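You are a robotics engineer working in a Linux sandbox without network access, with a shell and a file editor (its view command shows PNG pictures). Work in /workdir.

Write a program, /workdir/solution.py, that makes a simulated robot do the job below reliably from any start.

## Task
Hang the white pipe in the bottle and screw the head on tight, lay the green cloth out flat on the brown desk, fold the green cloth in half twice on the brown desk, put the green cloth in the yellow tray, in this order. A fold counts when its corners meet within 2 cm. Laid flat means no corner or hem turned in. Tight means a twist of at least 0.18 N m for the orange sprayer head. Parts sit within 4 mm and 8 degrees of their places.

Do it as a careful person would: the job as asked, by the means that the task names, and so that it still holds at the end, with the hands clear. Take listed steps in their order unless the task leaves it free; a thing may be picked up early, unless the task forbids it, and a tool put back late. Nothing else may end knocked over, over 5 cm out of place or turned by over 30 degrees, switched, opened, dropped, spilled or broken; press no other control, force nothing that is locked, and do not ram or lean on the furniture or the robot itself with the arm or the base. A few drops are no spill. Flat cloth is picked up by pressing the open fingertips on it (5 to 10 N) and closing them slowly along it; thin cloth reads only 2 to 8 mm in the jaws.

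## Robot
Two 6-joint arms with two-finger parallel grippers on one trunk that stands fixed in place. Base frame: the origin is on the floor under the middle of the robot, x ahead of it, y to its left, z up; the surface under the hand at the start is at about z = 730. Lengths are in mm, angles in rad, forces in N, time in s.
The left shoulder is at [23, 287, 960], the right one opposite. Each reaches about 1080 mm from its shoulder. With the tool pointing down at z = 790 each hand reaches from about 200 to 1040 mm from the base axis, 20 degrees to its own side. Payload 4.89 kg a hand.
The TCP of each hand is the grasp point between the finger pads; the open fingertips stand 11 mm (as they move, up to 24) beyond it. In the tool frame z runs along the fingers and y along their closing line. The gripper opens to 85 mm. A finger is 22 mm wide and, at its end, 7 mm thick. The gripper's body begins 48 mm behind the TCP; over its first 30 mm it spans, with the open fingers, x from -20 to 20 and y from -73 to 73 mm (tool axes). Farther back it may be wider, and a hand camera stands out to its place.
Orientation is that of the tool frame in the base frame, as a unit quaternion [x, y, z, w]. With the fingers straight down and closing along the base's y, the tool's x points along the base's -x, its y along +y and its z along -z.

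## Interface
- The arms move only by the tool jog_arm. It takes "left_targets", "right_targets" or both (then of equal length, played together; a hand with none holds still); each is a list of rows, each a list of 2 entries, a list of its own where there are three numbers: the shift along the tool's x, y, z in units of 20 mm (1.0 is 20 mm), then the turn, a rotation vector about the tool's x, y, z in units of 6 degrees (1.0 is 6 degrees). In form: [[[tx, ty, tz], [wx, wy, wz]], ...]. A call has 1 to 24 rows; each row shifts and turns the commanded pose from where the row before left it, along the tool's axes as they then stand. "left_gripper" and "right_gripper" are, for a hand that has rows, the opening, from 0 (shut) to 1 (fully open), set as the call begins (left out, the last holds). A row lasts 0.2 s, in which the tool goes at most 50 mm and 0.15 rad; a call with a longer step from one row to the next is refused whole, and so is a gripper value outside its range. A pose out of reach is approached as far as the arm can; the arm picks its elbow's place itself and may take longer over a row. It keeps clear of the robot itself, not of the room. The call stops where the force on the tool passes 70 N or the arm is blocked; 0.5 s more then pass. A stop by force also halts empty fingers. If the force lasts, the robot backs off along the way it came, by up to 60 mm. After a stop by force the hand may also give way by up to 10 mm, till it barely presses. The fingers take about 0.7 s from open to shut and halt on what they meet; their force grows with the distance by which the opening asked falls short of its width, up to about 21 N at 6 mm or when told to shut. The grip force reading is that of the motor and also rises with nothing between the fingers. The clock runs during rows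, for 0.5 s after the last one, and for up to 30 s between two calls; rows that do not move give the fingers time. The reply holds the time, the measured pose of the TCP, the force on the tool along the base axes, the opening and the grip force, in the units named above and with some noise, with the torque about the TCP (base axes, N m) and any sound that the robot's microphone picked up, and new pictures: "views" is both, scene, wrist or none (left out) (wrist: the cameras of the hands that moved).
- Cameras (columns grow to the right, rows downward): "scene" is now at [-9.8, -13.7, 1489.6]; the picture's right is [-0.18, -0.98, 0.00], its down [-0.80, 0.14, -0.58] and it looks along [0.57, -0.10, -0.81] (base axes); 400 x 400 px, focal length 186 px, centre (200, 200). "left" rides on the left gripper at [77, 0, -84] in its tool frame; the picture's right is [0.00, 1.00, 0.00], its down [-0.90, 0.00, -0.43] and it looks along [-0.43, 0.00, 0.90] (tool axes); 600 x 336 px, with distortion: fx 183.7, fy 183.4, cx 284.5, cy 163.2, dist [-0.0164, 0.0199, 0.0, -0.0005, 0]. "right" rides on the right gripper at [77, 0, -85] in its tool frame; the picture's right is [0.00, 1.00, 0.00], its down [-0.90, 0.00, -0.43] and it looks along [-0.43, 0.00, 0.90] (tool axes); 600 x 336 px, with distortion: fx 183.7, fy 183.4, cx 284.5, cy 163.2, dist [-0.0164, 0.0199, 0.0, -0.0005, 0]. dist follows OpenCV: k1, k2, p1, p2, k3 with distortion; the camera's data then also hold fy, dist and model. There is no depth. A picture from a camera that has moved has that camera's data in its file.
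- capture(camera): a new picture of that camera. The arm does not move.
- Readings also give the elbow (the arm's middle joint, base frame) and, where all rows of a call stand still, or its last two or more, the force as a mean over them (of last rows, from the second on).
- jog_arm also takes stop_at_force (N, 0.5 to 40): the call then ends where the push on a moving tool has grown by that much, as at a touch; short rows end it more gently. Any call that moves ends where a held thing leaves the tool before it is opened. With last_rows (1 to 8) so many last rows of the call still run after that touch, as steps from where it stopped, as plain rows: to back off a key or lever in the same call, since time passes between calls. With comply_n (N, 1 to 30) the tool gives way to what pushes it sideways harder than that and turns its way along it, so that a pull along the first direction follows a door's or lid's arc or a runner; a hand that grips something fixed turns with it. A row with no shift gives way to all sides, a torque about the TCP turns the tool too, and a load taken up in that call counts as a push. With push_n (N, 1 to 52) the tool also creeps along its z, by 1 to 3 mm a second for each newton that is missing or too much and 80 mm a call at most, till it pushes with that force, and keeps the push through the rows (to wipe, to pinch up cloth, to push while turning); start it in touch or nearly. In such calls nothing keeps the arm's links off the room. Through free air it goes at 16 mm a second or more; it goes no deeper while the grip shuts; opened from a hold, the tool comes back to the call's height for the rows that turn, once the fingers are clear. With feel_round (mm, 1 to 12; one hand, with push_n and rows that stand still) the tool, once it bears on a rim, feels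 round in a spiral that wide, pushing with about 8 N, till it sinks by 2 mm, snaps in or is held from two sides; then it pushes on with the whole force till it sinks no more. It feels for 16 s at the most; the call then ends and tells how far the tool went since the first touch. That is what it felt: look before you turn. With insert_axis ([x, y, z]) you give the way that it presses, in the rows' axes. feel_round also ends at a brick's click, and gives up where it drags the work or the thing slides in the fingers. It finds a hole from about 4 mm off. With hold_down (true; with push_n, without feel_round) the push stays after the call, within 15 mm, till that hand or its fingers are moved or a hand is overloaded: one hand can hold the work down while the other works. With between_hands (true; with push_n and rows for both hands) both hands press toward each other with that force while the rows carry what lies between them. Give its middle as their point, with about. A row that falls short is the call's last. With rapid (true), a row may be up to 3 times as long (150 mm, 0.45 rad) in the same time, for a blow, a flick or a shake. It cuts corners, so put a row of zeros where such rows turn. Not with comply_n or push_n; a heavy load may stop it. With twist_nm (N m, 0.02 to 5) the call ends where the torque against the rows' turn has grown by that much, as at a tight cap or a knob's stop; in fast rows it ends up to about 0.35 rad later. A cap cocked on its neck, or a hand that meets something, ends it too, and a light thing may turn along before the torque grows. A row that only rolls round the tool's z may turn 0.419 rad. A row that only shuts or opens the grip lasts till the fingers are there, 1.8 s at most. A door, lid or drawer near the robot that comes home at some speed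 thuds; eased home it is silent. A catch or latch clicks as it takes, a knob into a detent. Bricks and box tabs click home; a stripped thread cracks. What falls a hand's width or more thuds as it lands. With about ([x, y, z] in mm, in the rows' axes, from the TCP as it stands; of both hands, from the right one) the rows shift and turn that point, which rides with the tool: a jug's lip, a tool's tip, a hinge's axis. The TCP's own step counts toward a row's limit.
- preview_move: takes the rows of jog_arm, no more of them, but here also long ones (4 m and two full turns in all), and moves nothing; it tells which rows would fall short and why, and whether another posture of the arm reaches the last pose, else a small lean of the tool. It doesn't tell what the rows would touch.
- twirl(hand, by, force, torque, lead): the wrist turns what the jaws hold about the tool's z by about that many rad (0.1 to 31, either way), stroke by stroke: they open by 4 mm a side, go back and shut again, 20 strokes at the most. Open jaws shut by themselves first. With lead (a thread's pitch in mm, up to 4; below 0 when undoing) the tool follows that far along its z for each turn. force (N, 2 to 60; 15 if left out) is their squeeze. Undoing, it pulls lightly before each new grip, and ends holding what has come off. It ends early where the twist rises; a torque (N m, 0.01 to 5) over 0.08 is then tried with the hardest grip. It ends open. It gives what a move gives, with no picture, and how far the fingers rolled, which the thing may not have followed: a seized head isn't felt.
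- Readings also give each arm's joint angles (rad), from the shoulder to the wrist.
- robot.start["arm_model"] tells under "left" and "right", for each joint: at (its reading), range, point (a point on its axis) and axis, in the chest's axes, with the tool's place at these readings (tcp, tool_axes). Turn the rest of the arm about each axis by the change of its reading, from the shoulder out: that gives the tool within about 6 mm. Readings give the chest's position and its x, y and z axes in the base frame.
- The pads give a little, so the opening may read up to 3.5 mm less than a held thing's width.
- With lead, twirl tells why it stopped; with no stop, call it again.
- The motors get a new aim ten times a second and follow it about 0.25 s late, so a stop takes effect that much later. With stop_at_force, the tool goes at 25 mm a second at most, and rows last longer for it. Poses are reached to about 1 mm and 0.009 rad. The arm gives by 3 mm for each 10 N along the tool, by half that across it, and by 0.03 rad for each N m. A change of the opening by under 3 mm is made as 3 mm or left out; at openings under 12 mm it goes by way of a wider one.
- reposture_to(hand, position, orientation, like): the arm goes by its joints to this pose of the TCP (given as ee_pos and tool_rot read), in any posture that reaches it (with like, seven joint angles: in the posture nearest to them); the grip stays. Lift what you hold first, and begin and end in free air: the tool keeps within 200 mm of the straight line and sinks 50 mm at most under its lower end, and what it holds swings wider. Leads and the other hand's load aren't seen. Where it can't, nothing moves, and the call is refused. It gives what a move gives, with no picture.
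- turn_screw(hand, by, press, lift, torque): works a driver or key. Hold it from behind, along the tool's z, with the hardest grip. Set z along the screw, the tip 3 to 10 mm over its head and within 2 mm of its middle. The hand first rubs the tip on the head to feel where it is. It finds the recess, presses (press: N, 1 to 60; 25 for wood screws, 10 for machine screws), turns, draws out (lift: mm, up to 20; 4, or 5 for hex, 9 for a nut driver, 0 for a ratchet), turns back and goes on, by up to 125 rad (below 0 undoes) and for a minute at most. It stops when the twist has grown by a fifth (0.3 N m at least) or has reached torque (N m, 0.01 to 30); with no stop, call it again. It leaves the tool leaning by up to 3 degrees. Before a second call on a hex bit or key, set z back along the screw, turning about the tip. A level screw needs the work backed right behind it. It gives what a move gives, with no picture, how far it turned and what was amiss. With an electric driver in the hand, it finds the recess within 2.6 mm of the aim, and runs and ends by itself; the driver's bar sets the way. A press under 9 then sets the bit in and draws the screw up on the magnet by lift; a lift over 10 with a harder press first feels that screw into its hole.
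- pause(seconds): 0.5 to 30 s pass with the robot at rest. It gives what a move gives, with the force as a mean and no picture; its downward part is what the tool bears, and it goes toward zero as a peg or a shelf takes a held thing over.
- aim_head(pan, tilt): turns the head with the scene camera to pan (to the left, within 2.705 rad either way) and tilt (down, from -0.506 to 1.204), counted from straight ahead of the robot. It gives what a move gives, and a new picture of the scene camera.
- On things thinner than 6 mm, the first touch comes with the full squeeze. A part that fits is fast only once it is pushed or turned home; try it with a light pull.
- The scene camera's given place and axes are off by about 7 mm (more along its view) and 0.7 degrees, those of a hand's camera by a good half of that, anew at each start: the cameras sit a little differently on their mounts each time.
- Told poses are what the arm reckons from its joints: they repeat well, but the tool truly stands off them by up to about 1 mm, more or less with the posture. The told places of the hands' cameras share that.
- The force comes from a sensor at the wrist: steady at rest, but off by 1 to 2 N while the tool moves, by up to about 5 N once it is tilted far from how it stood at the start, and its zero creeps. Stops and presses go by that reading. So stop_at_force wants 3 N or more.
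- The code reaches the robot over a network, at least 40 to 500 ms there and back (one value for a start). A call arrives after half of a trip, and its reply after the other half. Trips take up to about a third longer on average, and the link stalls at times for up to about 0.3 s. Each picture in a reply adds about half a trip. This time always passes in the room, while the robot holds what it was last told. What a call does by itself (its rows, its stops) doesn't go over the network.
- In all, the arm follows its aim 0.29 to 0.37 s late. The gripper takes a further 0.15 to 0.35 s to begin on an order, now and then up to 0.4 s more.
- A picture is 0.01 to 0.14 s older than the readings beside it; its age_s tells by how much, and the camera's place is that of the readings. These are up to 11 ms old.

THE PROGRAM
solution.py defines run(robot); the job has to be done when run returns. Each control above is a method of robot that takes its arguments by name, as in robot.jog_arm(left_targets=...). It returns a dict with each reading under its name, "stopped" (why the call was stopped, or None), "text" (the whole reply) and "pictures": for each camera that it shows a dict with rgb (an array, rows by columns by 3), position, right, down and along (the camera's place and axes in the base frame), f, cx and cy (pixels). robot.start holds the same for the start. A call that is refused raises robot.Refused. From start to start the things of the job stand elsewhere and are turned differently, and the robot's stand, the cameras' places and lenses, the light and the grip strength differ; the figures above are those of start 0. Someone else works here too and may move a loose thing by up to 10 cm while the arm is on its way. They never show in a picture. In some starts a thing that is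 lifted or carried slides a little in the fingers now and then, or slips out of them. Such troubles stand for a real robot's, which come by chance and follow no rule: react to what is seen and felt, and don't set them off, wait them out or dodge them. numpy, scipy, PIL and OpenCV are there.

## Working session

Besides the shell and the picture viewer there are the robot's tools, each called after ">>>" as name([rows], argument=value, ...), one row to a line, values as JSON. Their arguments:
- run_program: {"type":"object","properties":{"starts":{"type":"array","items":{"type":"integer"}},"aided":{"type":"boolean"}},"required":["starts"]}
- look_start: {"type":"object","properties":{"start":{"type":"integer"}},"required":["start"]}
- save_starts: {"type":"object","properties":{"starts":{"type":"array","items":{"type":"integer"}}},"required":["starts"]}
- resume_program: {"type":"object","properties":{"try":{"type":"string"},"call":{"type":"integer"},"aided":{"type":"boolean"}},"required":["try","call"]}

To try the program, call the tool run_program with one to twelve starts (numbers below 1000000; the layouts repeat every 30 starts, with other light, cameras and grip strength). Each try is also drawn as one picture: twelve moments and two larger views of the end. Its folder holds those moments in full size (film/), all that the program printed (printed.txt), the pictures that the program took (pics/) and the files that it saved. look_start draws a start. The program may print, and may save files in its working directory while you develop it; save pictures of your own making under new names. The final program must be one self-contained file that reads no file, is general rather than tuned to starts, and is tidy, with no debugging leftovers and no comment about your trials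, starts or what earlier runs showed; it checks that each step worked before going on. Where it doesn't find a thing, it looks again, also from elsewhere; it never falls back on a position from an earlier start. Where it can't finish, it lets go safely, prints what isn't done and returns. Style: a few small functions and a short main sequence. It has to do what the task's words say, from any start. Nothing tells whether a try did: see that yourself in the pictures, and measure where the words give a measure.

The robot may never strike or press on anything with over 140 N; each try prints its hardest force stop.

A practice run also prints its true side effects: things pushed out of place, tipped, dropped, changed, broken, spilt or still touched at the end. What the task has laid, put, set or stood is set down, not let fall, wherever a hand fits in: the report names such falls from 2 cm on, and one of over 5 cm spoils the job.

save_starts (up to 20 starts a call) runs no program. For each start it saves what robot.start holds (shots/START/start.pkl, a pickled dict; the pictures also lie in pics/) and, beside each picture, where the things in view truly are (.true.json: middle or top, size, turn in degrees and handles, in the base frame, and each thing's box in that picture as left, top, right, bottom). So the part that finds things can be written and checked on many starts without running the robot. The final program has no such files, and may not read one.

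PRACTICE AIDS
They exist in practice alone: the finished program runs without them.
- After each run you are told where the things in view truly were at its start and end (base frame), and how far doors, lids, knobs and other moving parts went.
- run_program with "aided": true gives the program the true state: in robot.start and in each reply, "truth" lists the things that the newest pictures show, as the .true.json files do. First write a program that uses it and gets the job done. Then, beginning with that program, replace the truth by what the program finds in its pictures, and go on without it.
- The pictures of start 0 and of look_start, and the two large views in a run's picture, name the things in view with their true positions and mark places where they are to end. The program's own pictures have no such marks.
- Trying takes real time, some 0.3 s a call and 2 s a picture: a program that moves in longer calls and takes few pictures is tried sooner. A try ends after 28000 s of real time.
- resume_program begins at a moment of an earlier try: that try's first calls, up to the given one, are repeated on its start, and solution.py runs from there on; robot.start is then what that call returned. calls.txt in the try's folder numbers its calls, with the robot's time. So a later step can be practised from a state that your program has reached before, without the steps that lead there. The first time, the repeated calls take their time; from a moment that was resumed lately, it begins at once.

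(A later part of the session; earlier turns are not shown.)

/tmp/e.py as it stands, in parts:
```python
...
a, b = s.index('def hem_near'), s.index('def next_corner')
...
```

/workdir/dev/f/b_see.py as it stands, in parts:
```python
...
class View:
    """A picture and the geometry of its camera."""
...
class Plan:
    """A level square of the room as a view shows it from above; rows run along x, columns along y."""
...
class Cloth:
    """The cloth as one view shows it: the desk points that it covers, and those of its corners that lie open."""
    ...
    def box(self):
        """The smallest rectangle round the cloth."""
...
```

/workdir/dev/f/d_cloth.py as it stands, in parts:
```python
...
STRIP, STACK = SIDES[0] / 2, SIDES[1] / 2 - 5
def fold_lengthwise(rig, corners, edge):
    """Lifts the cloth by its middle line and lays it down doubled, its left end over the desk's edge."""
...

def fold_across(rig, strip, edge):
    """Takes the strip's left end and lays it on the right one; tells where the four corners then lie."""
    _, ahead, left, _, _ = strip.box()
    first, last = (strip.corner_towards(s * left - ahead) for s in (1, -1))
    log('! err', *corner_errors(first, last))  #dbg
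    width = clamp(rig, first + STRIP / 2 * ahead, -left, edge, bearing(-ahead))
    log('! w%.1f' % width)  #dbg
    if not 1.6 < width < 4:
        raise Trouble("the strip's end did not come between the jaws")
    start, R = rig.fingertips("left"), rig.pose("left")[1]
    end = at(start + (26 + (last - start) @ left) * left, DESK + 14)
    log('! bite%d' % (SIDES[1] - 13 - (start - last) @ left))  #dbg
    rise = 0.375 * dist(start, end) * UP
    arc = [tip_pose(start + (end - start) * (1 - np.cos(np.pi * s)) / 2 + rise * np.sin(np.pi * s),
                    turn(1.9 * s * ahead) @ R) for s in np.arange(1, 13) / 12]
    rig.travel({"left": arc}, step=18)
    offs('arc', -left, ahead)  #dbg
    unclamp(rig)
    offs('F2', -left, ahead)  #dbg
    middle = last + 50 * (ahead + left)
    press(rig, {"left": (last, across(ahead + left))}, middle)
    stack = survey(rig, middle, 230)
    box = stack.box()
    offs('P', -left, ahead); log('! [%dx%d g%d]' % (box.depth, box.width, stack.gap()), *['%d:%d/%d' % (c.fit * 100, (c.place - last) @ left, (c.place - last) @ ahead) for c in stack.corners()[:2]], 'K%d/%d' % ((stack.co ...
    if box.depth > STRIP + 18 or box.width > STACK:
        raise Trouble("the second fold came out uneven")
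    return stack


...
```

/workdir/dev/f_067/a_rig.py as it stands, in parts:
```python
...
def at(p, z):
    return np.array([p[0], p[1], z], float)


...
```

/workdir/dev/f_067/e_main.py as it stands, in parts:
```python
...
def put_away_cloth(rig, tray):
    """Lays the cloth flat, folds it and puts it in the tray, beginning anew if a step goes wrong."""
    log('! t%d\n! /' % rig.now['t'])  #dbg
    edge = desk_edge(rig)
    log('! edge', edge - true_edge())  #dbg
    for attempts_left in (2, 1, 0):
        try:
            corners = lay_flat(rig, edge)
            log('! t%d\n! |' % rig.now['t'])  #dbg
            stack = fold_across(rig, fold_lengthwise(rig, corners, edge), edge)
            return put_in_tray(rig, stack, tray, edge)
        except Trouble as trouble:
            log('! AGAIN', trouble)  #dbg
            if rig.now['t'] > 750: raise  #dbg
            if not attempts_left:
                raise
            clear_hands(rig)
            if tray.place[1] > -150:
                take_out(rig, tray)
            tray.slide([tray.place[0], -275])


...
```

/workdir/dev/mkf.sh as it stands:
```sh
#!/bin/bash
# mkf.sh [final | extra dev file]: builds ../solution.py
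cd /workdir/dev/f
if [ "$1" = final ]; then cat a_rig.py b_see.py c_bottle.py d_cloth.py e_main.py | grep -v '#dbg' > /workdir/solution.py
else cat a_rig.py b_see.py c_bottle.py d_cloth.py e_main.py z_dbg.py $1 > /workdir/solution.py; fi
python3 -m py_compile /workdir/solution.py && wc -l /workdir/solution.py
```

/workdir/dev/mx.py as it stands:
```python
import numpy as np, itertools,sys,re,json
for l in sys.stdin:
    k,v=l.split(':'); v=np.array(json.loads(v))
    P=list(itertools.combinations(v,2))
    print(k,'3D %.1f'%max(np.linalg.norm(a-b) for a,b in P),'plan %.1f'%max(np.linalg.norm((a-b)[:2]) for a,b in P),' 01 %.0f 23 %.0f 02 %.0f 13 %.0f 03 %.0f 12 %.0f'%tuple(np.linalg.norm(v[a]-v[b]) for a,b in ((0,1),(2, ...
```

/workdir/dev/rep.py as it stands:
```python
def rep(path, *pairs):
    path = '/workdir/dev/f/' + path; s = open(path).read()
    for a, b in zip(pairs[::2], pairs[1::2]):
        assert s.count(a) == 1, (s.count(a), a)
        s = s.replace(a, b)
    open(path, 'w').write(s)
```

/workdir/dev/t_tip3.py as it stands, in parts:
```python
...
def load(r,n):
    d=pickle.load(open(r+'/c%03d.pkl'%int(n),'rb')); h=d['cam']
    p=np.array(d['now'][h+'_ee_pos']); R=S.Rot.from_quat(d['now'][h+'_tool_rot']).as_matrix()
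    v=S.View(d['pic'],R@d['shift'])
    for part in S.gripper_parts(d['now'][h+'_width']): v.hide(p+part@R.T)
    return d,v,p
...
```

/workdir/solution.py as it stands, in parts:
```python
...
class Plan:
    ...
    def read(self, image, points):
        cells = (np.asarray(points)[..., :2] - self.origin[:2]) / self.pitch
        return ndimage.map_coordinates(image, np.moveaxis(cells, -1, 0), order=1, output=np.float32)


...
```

```bash
cd /workdir/dev; cat > t_w.py <<'E'
import sys,glob,json,numpy as np
sys.path.insert(0,'/workdir/dev'); import final_068 as S
from PIL import Image
from multiprocessing import Pool
def one(d):
    fs=sorted(glob.glob(d+'/pics/*left.png')); out=[]
    for f in fs[-14:]:
        j=json.load(open(f[:-4]+'.json')); j=j.get('camera',j) if isinstance(j.get('camera'),dict) else j
        j['rgb']=np.array(Image.open(f).convert('RGB')); v=S.View(j)
        if abs(v.eye[2]-960)>8: continue
        c=v.eye+v.axes[2]*(730-v.eye[2])/v.axes[2][2]
        try:
            cl=S.Cloth(v,c); b=cl.box(); out.append('%s:%dx%d'%(f.split('/')[-1][:3],b.depth,b.width))
        except Exception as e: pass
    return d.split('/')[-1]+' '+' '.join(out)
ds=sorted(glob.glob('/workdir/runs/06[689]_start*'))
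ds=[d for d in ds if not d.endswith('.png')]
with Pool(4) as p: print('\n'.join(p.map(one,ds)))
E
timeout 100 python3 t_w.py
```

```text
066_start400 368:274x366 382:271x365 416:136x130 424:132x137 443:132x137
066_start401 224:287x359 238:279x360 274:132x122 283:123x131 302:124x132
066_start402 351:125x272 365:126x273 399:136x138 407:138x139 426:139x138
066_start403 222:285x365 236:281x365 271:139x129 279:130x141 299:130x140
066_start404 271:273x364 285:271x360 319:136x125 328:127x135 347:126x135
066_start405 244:119x268 258:121x268 292:134x124 301:125x135 320:125x135
066_start406 363:281x374 376:281x377 410:142x135 418:136x140 426:136x140 444:136x140
066_start407 225:278x367 239:280x366 274:139x128 282:130x140 301:129x140
066_start408 308:116x264 322:118x264 356:133x122 364:124x133 372:124x133 391:124x133
066_start409 251:276x370 265:275x369 300:142x128 309:134x140 328:132x140
066_start410 233:272x364 247:272x364 282:134x124 290:126x132 309:127x132
066_start411 230:288x377 244:283x377 279:142x130 287:131x142 307:130x142
068_start600 255:276x366 280:280x368 318:140x127 327:128x138 346:128x137
068_start601 234:279x367 259:278x369 298:140x127 306:131x143 314:131x141 333:132x138
068_start602 231:279x366 256:276x370 295:140x130 304:132x141 323:130x141
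068_start603 732:281x368 755:282x376 793:142x142 801:146x144 808:146x144 827:147x143
068_start604 325:125x280 349:125x279 388:137x128 396:130x139 415:130x139
068_start605 229:268x365 254:268x367 293:134x126 301:126x134 320:127x135
068_start606 230:276x370 255:276x369 294:138x127 302:130x139 321:129x139
068_start607 228:279x361 253:278x364 292:140x128 301:130x139 320:129x140
068_start608 258:277x361 283:277x362 322:140x130 330:131x140 349:131x140
068_start609 218:123x271 243:124x275 282:140x128 291:128x140 310:128x140
068_start610 263:124x272 288:123x274 326:140x128 335:129x140 354:129x140
068_start611 224:272x366 249:272x366 288:138x126 297:129x138 316:130x138
069_start612 305:126x281 329:127x283 368:143x136 376:136x144 395:136x144
069_start613 
069_start614 430:266x362 454:266x362 491:136x138 500:140x135 518:141x135
069_start615 257:280x365 281:282x367 320:140x128 329:128x139 348:128x139
069_start616 237:273x362 262:272x362 301:135x123 309:126x134 328:125x134
069_start617 271:280x363 296:277x361 334:138x128 343:129x139 362:129x138
069_start618 272:276x374 296:275x375 335:142x128 343:130x142 362:130x142
069_start619 257:281x365 281:278x368 320:139x128 329:130x139 348:131x139
069_start620 291:288x362 315:285x363 354:144x132 362:132x143 370:133x142 388:133x142
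069_start621 233:282x371 258:283x369 297:144x133 305:135x146 325:134x145
069_start622 219:276x368 244:275x363 283:136x126 292:126x135 311:127x136
069_start623 368:281x364 392:282x364 430:144x140 438:142x143 457:144x144
```

```bash
cd /workdir/runs; ls 066_start402; for s in 400 402 406; do echo == $s; tail -c 600 066_start$s/printed.txt; done
```

```text
calls.txt
film
film.png
pics
printed.txt
solution.py
== 400
== 402
== 406
```

```bash
cd /workdir/dev; python3 - <<'E'
exec(open('/workdir/dev/rep.py').read())
rep('d_cloth.py',
 "def fold_across(rig, strip, edge):\n    \"\"\"Takes the strip's left end and lays it on the right one; tells where the four corners then lie.\"\"\"",
 "def fold_across(rig, strip, edge, slack):\n    \"\"\"Lays the strip's left end on its right one; the stack comes out too wide if a layer falls short.\"\"\"",
 "if box.depth > STRIP + 18 or box.width > STACK:", "if box.depth > STRIP + 18 or box.width > box.depth - 3 + slack:",
)
rep('e_main.py', "stack = fold_across(rig, fold_lengthwise(rig, corners, edge), edge)", "stack = fold_across(rig, fold_lengthwise(rig, corners, edge), edge, 0 if attempts_left else 12)")
E
awk 'length>120 && !/#dbg/' f/[a-e]_*.py; ./mkf.sh final; diff final_068.py ../solution.py; cp ../solution.py final_070.py; cd /workdir/tmp; timeout 100 python3 ../dev/mock.py | tail -3; cd ../dev; ./mkf.sh final; cmp ../solution.py final_070.py
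```

```text
1381 /workdir/solution.py
991c991,992
<     for _ in range(8):
---
>     for attempt in range(8):
>         slack = min(0.04 * attempt, 0.2)
993c994
<             if corner.fit > 0.72 and dist(corner.place, cloth.tip(-sum(corner.sides))[0]) < 20:
---
>             if corner.fit > 0.72 - slack and dist(corner.place, cloth.tip(-sum(corner.sides))[0]) < 20:
995c996
<         tip, inward = cloth.tip(unit([0.7 if heaped else 0, 1, 0]))
---
>         tip, inward = cloth.tip(-X if attempt % 3 == 2 else unit([0.7 if heaped else 0, 1, 0]))
1001c1002
<             if corner.fit > (0.55 if heaped else 0.66) and dist(corner.place, tip) < 30:
---
>             if corner.fit > (0.55 if heaped else 0.66 - slack) and dist(corner.place, tip) < 30:
1137c1138
<     return places if blunt < 16.7 + slack else None
---
>     return places if blunt < 14.3 + slack else None
1162c1163
<             corners = smooth_corners(rig, cloth.box(), max(attempt - 6, 0))
---
>             corners = smooth_corners(rig, cloth.box(), 3 * max(attempt - 6, 0))
1194,1195c1195,1196
< def fold_across(rig, strip, edge):
<     """Takes the strip's left end and lays it on the right one; tells where the four corners then lie."""
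---
> def fold_across(rig, strip, edge, slack):
>     """Lays the strip's left end on its right one; the stack comes out too wide if a layer falls short."""
1212c1213
<     if box.depth > STRIP + 18 or box.width > STACK:
---
>     if box.depth > STRIP + 18 or box.width > box.depth - 3 + slack:
1255c1256
<     middle = tray.place - 32 * u - 3 * v
---
>     middle = tray.place - 35 * u + 3 * v
1343c1344
<             stack = fold_across(rig, fold_lengthwise(rig, corners, edge), edge)
---
>             stack = fold_across(rig, fold_lengthwise(rig, corners, edge), edge, 0 if attempts_left else 12)
! S282
! F0 
! F1  [138x312 g4] over22 
1381 /workdir/solution.py
Traceback (most recent call last):
  File "/workdir/tmp/../dev/mock.py", line 45, in <module>
    stack = fold_across(rig, strip, EDGE)
TypeError: fold_across() missing 1 required positional argument: 'slack'
```

```bash
cd /workdir/dev; sed -i 's/fold_across(rig, strip, EDGE)/fold_across(rig, strip, EDGE, 12)/' mock.py; cd /workdir/tmp; timeout 100 python3 ../dev/mock.py 2>&1 | tail -4; cd ../dev; ./mkf.sh final; cmp ../solution.py final_070.py; grep -c dbg ../solution.py
```

```text
! w2.4
! slant0.00
! bite33/0
lost sight of the cloth
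1381 /workdir/solution.py
0
```

>>> run_program(starts=[624,625,626,627,628,629,630,631,632,633])

```text
start 624: the program ran to its end; ended at 636 s after 312 calls; force stops 0; side effects: none; picture: runs/070_start624/film.png
truly, at the start (base frame, mm): small bottle middle [522.0, -429.0, 809.0], turned 164.0 degrees; suction pipe middle [673.0, -415.0, 741.0], turned 164.0 degrees; orange sprayer head middle [564.0, -337.0, 764.0], turned 164.0 degrees; green cloth middle [652.0, 204.0, 752.0], its own corners [[683.0, 203.0, 751.0], [711.0, 115.0, 745.0], [642.0, 115.0, 731.0], [665.0, 307.0, 732.0]], 20% lying open; brown desk top [663.0, -45.0, 730.0], turned -90.0 degrees; round tray top [614.0, -397.0, 734.0], turned 164.0 degrees; yellow tray middle [614.0, -397.0, 756.0], turned 164.0 degrees
truly, at the end (base frame, mm): small bottle middle [523.0, -429.0, 809.0], turned 163.0 degrees; suction pipe middle [523.0, -428.0, 823.0], turned -71.0 degrees; orange sprayer head middle [510.0, -420.0, 902.0], turned -35.0 degrees; green cloth middle [641.0, -399.0, 740.0], its own corners [[603.0, -308.0, 742.0], [603.0, -312.0, 743.0], [601.0, -307.0, 735.0], [603.0, -308.0, 737.0]], 26% lying open; brown desk top [663.0, -45.0, 730.0], turned -90.0 degrees; round tray top [614.0, -394.0, 734.0], turned 165.0 degrees

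start 625: the program ran to its end; ended at 1029 s after 471 calls; force stops 0; side effects: none; picture: runs/070_start625/film.png
truly, at the start (base frame, mm): small bottle middle [685.0, -259.0, 809.0], turned 67.0 degrees; suction pipe middle [680.0, -410.0, 741.0], turned 67.0 degrees; orange sprayer head middle [771.0, -312.0, 764.0], turned 67.0 degrees; green cloth middle [691.0, 235.0, 750.0], its own corners [[717.0, 223.0, 731.0], [741.0, 152.0, 739.0], [628.0, 176.0, 768.0], [738.0, 340.0, 732.0]], 24% lying open; brown desk top [663.0, -95.0, 730.0], turned -90.0 degrees; round tray top [705.0, -354.0, 734.0], turned 67.0 degrees; yellow tray middle [705.0, -354.0, 756.0], turned 67.0 degrees
truly, at the end (base frame, mm): small bottle middle [679.0, -252.0, 809.0], turned 72.0 degrees; suction pipe middle [679.0, -253.0, 823.0], turned -60.0 degrees; orange sprayer head middle [695.0, -256.0, 902.0], turned 167.0 degrees; green cloth middle [702.0, -365.0, 743.0], its own corners [[795.0, -344.0, 736.0], [793.0, -341.0, 735.0], [796.0, -346.0, 743.0], [795.0, -342.0, 743.0]], 25% lying open; brown desk top [663.0, -95.0, 730.0], turned -90.0 degrees; round tray top [702.0, -349.0, 734.0], turned 68.0 degrees

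start 626: the program ran to its end; ended at 675 s after 319 calls; force stops 0; side effects: none; picture: runs/070_start626/film.png
truly, at the start (base frame, mm): small bottle middle [621.0, -311.0, 809.0], turned 75.0 degrees; suction pipe middle [638.0, -462.0, 741.0], turned 75.0 degrees; orange sprayer head middle [714.0, -352.0, 764.0], turned 75.0 degrees; green cloth middle [582.0, 201.0, 751.0], its own corners [[613.0, 200.0, 731.0], [635.0, 124.0, 746.0], [521.0, 176.0, 751.0], [625.0, 304.0, 732.0]], 22% lying open; brown desk top [613.0, -45.0, 730.0], turned -90.0 degrees; round tray top [654.0, -403.0, 734.0], turned 75.0 degrees; yellow tray middle [654.0, -403.0, 756.0], turned 75.0 degrees
truly, at the end (base frame, mm): small bottle middle [621.0, -309.0, 809.0], turned 72.0 degrees; orange sprayer head middle [636.0, -314.0, 902.0], turned 162.0 degrees; green cloth middle [648.0, -430.0, 738.0], its own corners [[737.0, -386.0, 743.0], [735.0, -392.0, 743.0], [732.0, -377.0, 735.0], [736.0, -381.0, 735.0]], 27% lying open; brown desk top [613.0, -45.0, 730.0], turned -90.0 degrees; round tray top [653.0, -400.0, 734.0], turned 75.0 degrees

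start 627: the program ran to its end; ended at 691 s after 324 calls; force stops 0; side effects: none; picture: runs/070_start627/film.png
truly, at the start (base frame, mm): small bottle middle [666.0, -413.0, 809.0], turned -56.0 degrees; suction pipe middle [543.0, -325.0, 741.0], turned -56.0 degrees; orange sprayer head middle [574.0, -456.0, 764.0], turned -56.0 degrees; green cloth middle [584.0, 170.0, 751.0], its own corners [[626.0, 156.0, 735.0], [579.0, 80.0, 747.0], [527.0, 170.0, 744.0], [654.0, 249.0, 732.0]], 21% lying open; brown desk top [663.0, -145.0, 730.0], turned -90.0 degrees; round tray top [576.0, -377.0, 734.0], turned -56.0 degrees; yellow tray middle [576.0, -377.0, 756.0], turned -56.0 degrees
truly, at the end (base frame, mm): small bottle middle [664.0, -417.0, 809.0], turned -58.0 degrees; suction pipe middle [663.0, -418.0, 823.0], turned -40.0 degrees; orange sprayer head middle [677.0, -426.0, 902.0], turned 146.0 degrees; green cloth middle [563.0, -360.0, 740.0], its own corners [[529.0, -455.0, 738.0], [531.0, -451.0, 741.0], [531.0, -453.0, 735.0], [530.0, -451.0, 737.0]], 26% lying open; brown desk top [663.0, -145.0, 730.0], turned -90.0 degrees; round tray top [574.0, -377.0, 734.0], turned -58.0 degrees

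start 628: the program ran to its end; ended at 702 s after 346 calls; force stops 0; side effects: none; picture: runs/070_start628/film.png
truly, at the start (base frame, mm): small bottle middle [531.0, -231.0, 809.0], turned 96.0 degrees; suction pipe middle [600.0, -366.0, 741.0], turned 96.0 degrees; orange sprayer head middle [632.0, -236.0, 764.0], turned 96.0 degrees; green cloth middle [624.0, 182.0, 755.0], its own corners [[667.0, 183.0, 735.0], [684.0, 106.0, 739.0], [577.0, 127.0, 801.0], [651.0, 281.0, 740.0]], 20% lying open; brown desk top [713.0, -95.0, 730.0], turned -90.0 degrees; round tray top [595.0, -305.0, 734.0], turned 96.0 degrees; yellow tray middle [595.0, -305.0, 756.0], turned 96.0 degrees
truly, at the end (base frame, mm): small bottle middle [532.0, -224.0, 809.0], turned 98.0 degrees; suction pipe middle [532.0, -224.0, 823.0], turned -63.0 degrees; orange sprayer head middle [547.0, -228.0, 902.0], turned 167.0 degrees; green cloth middle [606.0, -322.0, 739.0], its own corners [[684.0, -274.0, 747.0], [679.0, -274.0, 749.0], [684.0, -260.0, 736.0], [685.0, -268.0, 746.0]], 27% lying open; brown desk top [713.0, -95.0, 730.0], turned -90.0 degrees; round tray top [594.0, -303.0, 734.0], turned 94.0 degrees; yellow tray middle [594.0, -303.0, 756.0], turned 94.0 degrees

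start 629: the program ran to its end; ended at 727 s after 322 calls; force stops 0; side effects: none; picture: runs/070_start629/film.png
truly, at the start (base frame, mm): small bottle middle [647.0, -321.0, 809.0], turned -171.0 degrees; suction pipe middle [778.0, -245.0, 741.0], turned -171.0 degrees; orange sprayer head middle [646.0, -220.0, 764.0], turned -171.0 degrees; green cloth middle [563.0, 337.0, 750.0], its own corners [[594.0, 313.0, 731.0], [555.0, 226.0, 743.0], [533.0, 284.0, 733.0], [634.0, 406.0, 732.0]], 20% lying open; brown desk top [613.0, 5.0, 730.0], turned -90.0 degrees; round tray top [717.0, -254.0, 734.0], turned -171.0 degrees; yellow tray middle [717.0, -254.0, 756.0], turned -171.0 degrees
truly, at the end (base frame, mm): small bottle middle [647.0, -320.0, 809.0], turned -172.0 degrees; orange sprayer head middle [634.0, -310.0, 902.0], turned -36.0 degrees; green cloth middle [737.0, -242.0, 737.0], its own corners [[660.0, -181.0, 740.0], [664.0, -185.0, 748.0], [658.0, -180.0, 735.0], [660.0, -176.0, 736.0]], 27% lying open; brown desk top [613.0, 5.0, 730.0], turned -90.0 degrees; round tray top [716.0, -251.0, 734.0], turned -170.0 degrees

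start 630: the program ran to its end; ended at 647 s after 313 calls; force stops 0; side effects: none; picture: runs/070_start630/film.png
truly, at the start (base frame, mm): small bottle middle [513.0, -252.0, 809.0], turned 88.0 degrees; suction pipe middle [563.0, -395.0, 741.0], turned 88.0 degrees; orange sprayer head middle [613.0, -270.0, 764.0], turned 88.0 degrees; green cloth middle [594.0, 196.0, 753.0], its own corners [[619.0, 189.0, 734.0], [629.0, 97.0, 747.0], [576.0, 127.0, 737.0], [641.0, 296.0, 732.0]], 19% lying open; brown desk top [613.0, -95.0, 730.0], turned -90.0 degrees; round tray top [566.0, -333.0, 734.0], turned 88.0 degrees; yellow tray middle [566.0, -333.0, 756.0], turned 88.0 degrees
truly, at the end (base frame, mm): small bottle middle [509.0, -253.0, 809.0], turned 89.0 degrees; orange sprayer head middle [524.0, -258.0, 902.0], turned 162.0 degrees; green cloth middle [574.0, -361.0, 738.0], its own corners [[659.0, -308.0, 737.0], [657.0, -310.0, 740.0], [654.0, -305.0, 735.0], [657.0, -308.0, 736.0]], 27% lying open; brown desk top [613.0, -95.0, 730.0], turned -90.0 degrees; round tray top [565.0, -332.0, 734.0], turned 89.0 degrees; yellow tray middle [565.0, -332.0, 756.0], turned 89.0 degrees

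start 631: the program ran to its end; ended at 746 s after 327 calls; force stops 0; side effects: none; picture: runs/070_start631/film.png
truly, at the start (base frame, mm): small bottle middle [596.0, -223.0, 809.0], turned 64.0 degrees; suction pipe middle [582.0, -374.0, 741.0], turned 64.0 degrees; orange sprayer head middle [679.0, -281.0, 764.0], turned 64.0 degrees; green cloth middle [635.0, 143.0, 752.0], its own corners [[660.0, 129.0, 731.0], [658.0, 44.0, 746.0], [577.0, 119.0, 761.0], [695.0, 240.0, 732.0]], 22% lying open; brown desk top [713.0, -145.0, 730.0], turned -90.0 degrees; round tray top [610.0, -319.0, 734.0], turned 64.0 degrees; yellow tray middle [610.0, -319.0, 756.0], turned 64.0 degrees
truly, at the end (base frame, mm): small bottle middle [596.0, -223.0, 809.0], turned 63.0 degrees; orange sprayer head middle [611.0, -227.0, 902.0], turned 165.0 degrees; green cloth middle [598.0, -348.0, 738.0], its own corners [[694.0, -325.0, 738.0], [688.0, -323.0, 741.0], [693.0, -318.0, 735.0], [694.0, -318.0, 737.0]], 27% lying open; brown desk top [713.0, -145.0, 730.0], turned -90.0 degrees; round tray top [607.0, -320.0, 734.0], turned 62.0 degrees; yellow tray middle [607.0, -320.0, 756.0], turned 62.0 degrees

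start 632: the program ran to its end; ended at 691 s after 341 calls; force stops 0; side effects: none; picture: runs/070_start632/film.png
truly, at the start (base frame, mm): small bottle middle [401.0, -266.0, 809.0], turned 163.0 degrees; suction pipe middle [552.0, -256.0, 741.0], turned 163.0 degrees; orange sprayer head middle [446.0, -175.0, 764.0], turned 163.0 degrees; green cloth middle [540.0, 185.0, 749.0], its own corners [[590.0, 203.0, 732.0], [637.0, 119.0, 758.0], [498.0, 191.0, 731.0], [552.0, 293.0, 738.0]], 27% lying open; brown desk top [613.0, -45.0, 730.0], turned -90.0 degrees; round tray top [494.0, -237.0, 734.0], turned 163.0 degrees; yellow tray middle [494.0, -237.0, 756.0], turned 163.0 degrees
truly, at the end (base frame, mm): small bottle middle [401.0, -262.0, 809.0], turned 161.0 degrees; orange sprayer head middle [388.0, -254.0, 902.0], turned -31.0 degrees; green cloth middle [512.0, -249.0, 741.0], its own corners [[469.0, -163.0, 743.0], [471.0, -162.0, 742.0], [472.0, -158.0, 737.0], [470.0, -163.0, 735.0]], 26% lying open; brown desk top [613.0, -45.0, 730.0], turned -90.0 degrees; round tray top [494.0, -235.0, 734.0], turned 162.0 degrees; yellow tray middle [494.0, -235.0, 756.0], turned 162.0 degrees

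start 633: the program ran to its end; ended at 656 s after 323 calls; force stops 0; side effects: none; picture: runs/070_start633/film.png
truly, at the start (base frame, mm): small bottle middle [558.0, -317.0, 809.0], turned 136.0 degrees; suction pipe middle [698.0, -376.0, 741.0], turned 136.0 degrees; orange sprayer head middle [638.0, -255.0, 764.0], turned 136.0 degrees; green cloth middle [583.0, 212.0, 752.0], its own corners [[627.0, 195.0, 731.0], [616.0, 111.0, 741.0], [529.0, 259.0, 733.0], [650.0, 283.0, 731.0]], 23% lying open; brown desk top [663.0, -95.0, 730.0], turned -90.0 degrees; round tray top [654.0, -333.0, 734.0], turned 136.0 degrees; yellow tray middle [654.0, -333.0, 756.0], turned 136.0 degrees
truly, at the end (base frame, mm): small bottle middle [556.0, -317.0, 809.0], turned 135.0 degrees; suction pipe middle [557.0, -318.0, 823.0], turned -64.0 degrees; orange sprayer head middle [543.0, -310.0, 902.0], turned -27.0 degrees; green cloth middle [671.0, -338.0, 738.0], its own corners [[676.0, -239.0, 740.0], [684.0, -252.0, 758.0], [675.0, -238.0, 735.0], [675.0, -239.0, 737.0]], 27% lying open; brown desk top [663.0, -95.0, 730.0], turned -90.0 degrees; round tray top [654.0, -332.0, 734.0], turned 137.0 degrees
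```

```bash
cd /workdir/dev; python3 mx.py <<'E'
624:[[603.0, -308.0, 742.0], [603.0, -312.0, 743.0], [601.0, -307.0, 735.0], [603.0, -308.0, 737.0]]
625:[[795.0, -344.0, 736.0], [793.0, -341.0, 735.0], [796.0, -346.0, 743.0], [795.0, -342.0, 743.0]]
626:[[737.0, -386.0, 743.0], [735.0, -392.0, 743.0], [732.0, -377.0, 735.0], [736.0, -381.0, 735.0]]
627:[[529.0, -455.0, 738.0], [531.0, -451.0, 741.0], [531.0, -453.0, 735.0], [530.0, -451.0, 737.0]]
628:[[684.0, -274.0, 747.0], [679.0, -274.0, 749.0], [684.0, -260.0, 736.0], [685.0, -268.0, 746.0]]
629:[[660.0, -181.0, 740.0], [664.0, -185.0, 748.0], [658.0, -180.0, 735.0], [660.0, -176.0, 736.0]]
630:[[659.0, -308.0, 737.0], [657.0, -310.0, 740.0], [654.0, -305.0, 735.0], [657.0, -308.0, 736.0]]
631:[[694.0, -325.0, 738.0], [688.0, -323.0, 741.0], [693.0, -318.0, 735.0], [694.0, -318.0, 737.0]]
632:[[469.0, -163.0, 743.0], [471.0, -162.0, 742.0], [472.0, -158.0, 737.0], [470.0, -163.0, 735.0]]
633:[[676.0, -239.0, 740.0], [684.0, -252.0, 758.0], [675.0, -238.0, 735.0], [675.0, -239.0, 737.0]]
E
cat /workdir/runs/070_start*/printed.txt; ls /workdir/runs/070_start633/pics | tail -8;  python3 t_fin.py 140 1.4 4 070/633/-8: 070/628/-8:
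```

```text
624 3D 9.6 plan 5.4  01 4 23 3 02 7 13 7 03 5 12 10
625 3D 9.9 plan 5.8  01 4 23 4 02 7 13 8 03 7 12 10
626 3D 17.3 plan 15.3  01 6 23 6 02 13 13 14 03 9 12 17
627 3D 6.3 plan 4.5  01 5 23 3 02 4 13 4 03 4 12 6
628 3D 19.7 plan 14.9  01 5 23 13 02 18 13 9 03 6 12 20
629 3D 15.5 plan 9.8  01 10 23 5 02 5 13 16 03 6 12 15
630 3D 7.7 plan 5.8  01 4 23 4 02 6 13 4 03 2 12 8
631 3D 9.3 plan 7.8  01 7 23 2 02 8 13 9 03 7 12 9
632 3D 8.4 plan 5.8  01 2 23 6 02 8 13 7 03 8 12 6
633 3D 28.4 plan 16.6  01 24 23 2 02 5 13 26 03 3 12 28
324_left.json
324_left.png
351_left.json
351_left.png
356_right.json
356_right.png
369_right.json
369_right.png
```

View /workdir/tmp/m.png

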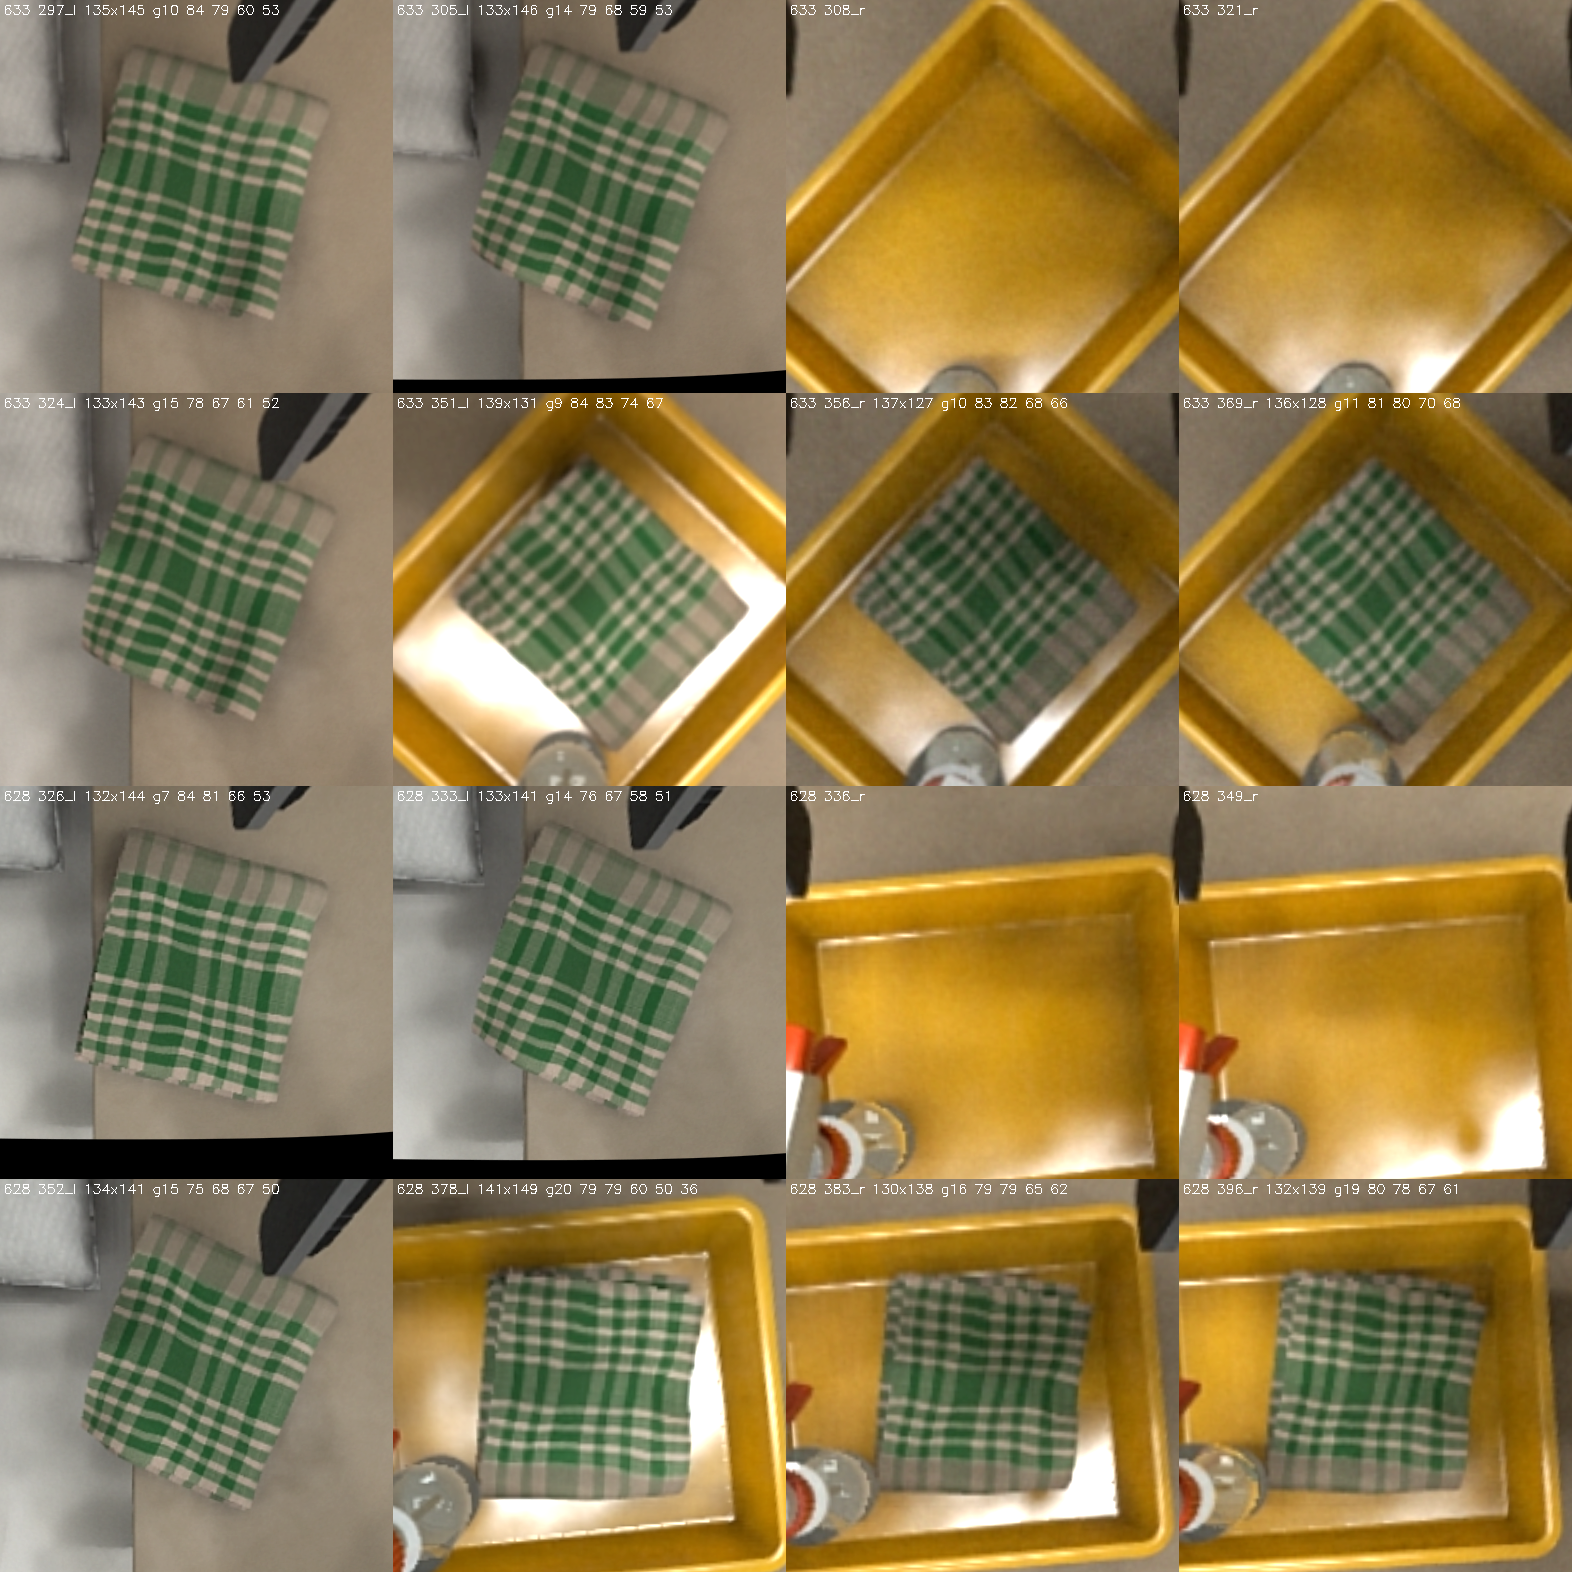

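View /workdir/runs/070_start633/film.png

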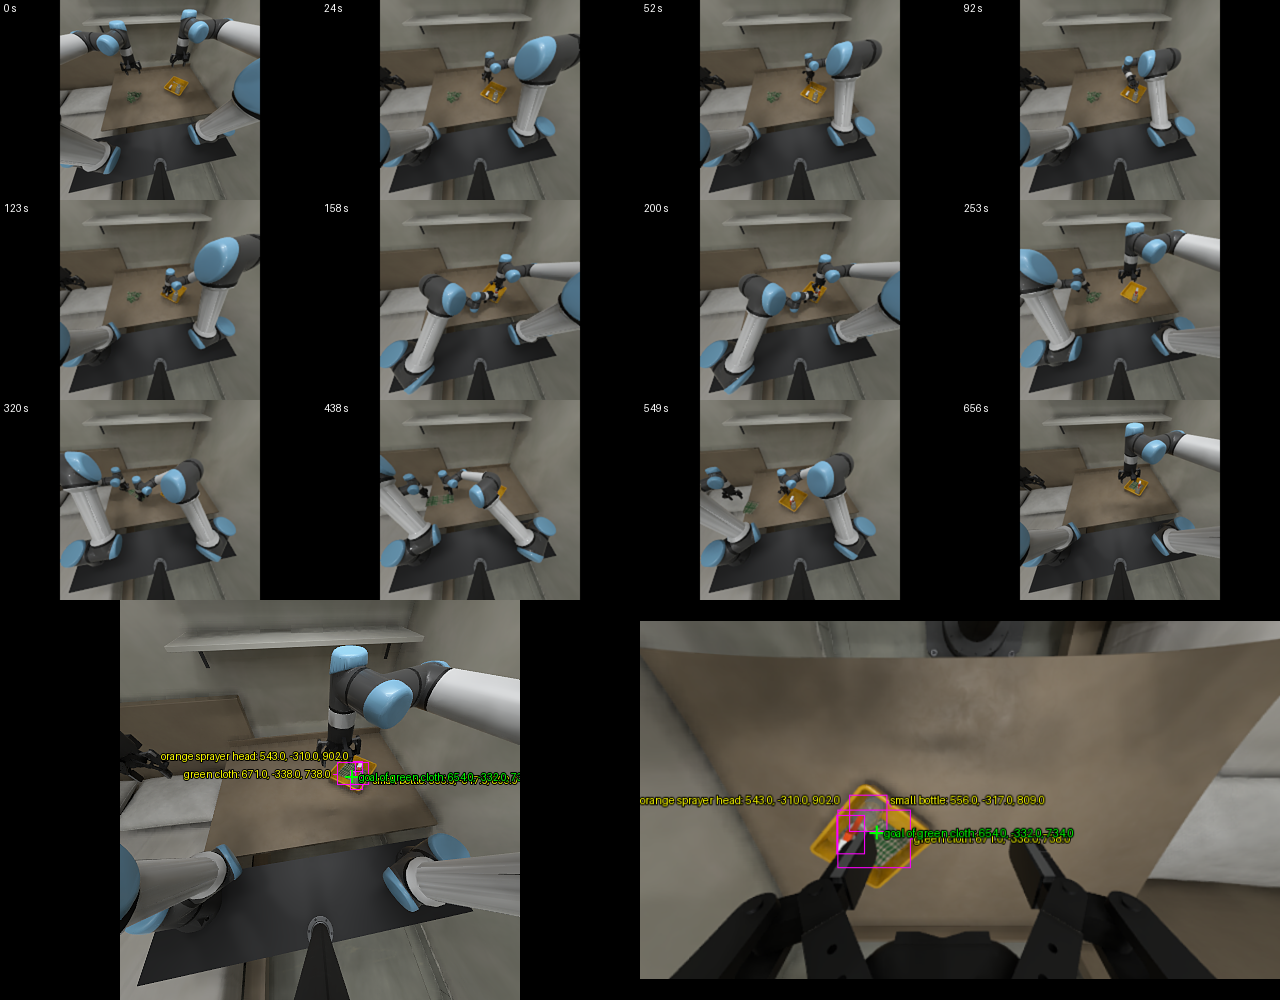

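```bash
cd /workdir/dev; tail -48 /workdir/runs/070_start633/calls.txt | cut -c1-200; python3 - <<'E'
import sys,glob,json,numpy as np,cv2
sys.path.insert(0,'/workdir/dev'); import final_070 as S
from PIL import Image
tiles=[]
for st,K in ((633,[676,-240]),(628,[683,-270]),(629,[660,-181]),(627,[530,-453])):
    fs=sorted(glob.glob(f'/workdir/runs/070_start{st}/pics/*.png'))[-3:]
    for f in fs:
        j=json.load(open(f[:-4]+'.json')); j=j.get('camera',j) if isinstance(j.get('camera'),dict) else j
        im=np.array(Image.open(f).convert('RGB')); j['rgb']=im; v=S.View(j)
        c=v.eye+v.axes[2]*(730-v.eye[2])/v.axes[2][2]
        cl=S.Cloth(v,c); p=S.Plan(v,cl.middle,110,738,0.5)
        t=np.ascontiguousarray(np.clip(p.rgb[::-1,::-1]*1.3,0,255).astype(np.uint8)); cv2.putText(t,'%d %s eye %s'%(st,f.split('/')[-1][:5],(v.eye-S.at(cl.middle,734)).astype(int)),(3,14),0,0.45,(255,255,255),1); tiles.append(t)
Image.fromarray(np.vstack([np.hstack(tiles[i:i+3]) for i in range(0,12,3)])).save('/workdir/tmp/m.png')
E
```

```text
276 554.7 s jog_arm
277 554.8 s capture
278 558.8 s jog_arm
279 559.6 s jog_arm
280 559.7 s capture
281 563.4 s jog_arm
282 565.5 s jog_arm
283 566.3 s jog_arm
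284 569.0 s jog_arm
285 570.9 s jog_arm
286 572.9 s jog_arm
287 578.4 s jog_arm
288 583.9 s jog_arm
289 584.9 s jog_arm
290 590.4 s jog_arm
291 594.9 s jog_arm
292 596.5 s jog_arm
293 598.0 s jog_arm
294 599.9 s jog_arm
295 602.6 s jog_arm
296 604.6 s jog_arm
297 605.5 s jog_arm
298 606.5 s jog_arm
299 608.4 s jog_arm
300 610.5 s jog_arm
301 611.4 s jog_arm
302 612.4 s jog_arm
303 614.1 s jog_arm
304 619.2 s jog_arm
305 619.2 s capture
306 623.0 s jog_arm
307 625.1 s jog_arm
308 627.0 s jog_arm
309 627.8 s jog_arm
310 627.9 s capture
311 631.6 s jog_arm
312 632.5 s jog_arm
313 635.0 s jog_arm
314 636.8 s jog_arm
315 642.3 s jog_arm
316 645.1 s jog_arm
317 647.2 s jog_arm
318 648.5 s jog_arm
319 649.7 s jog_arm
320 651.8 s jog_arm
321 652.7 s jog_arm
322 652.7 s capture
323 656.3 s jog_arm
```

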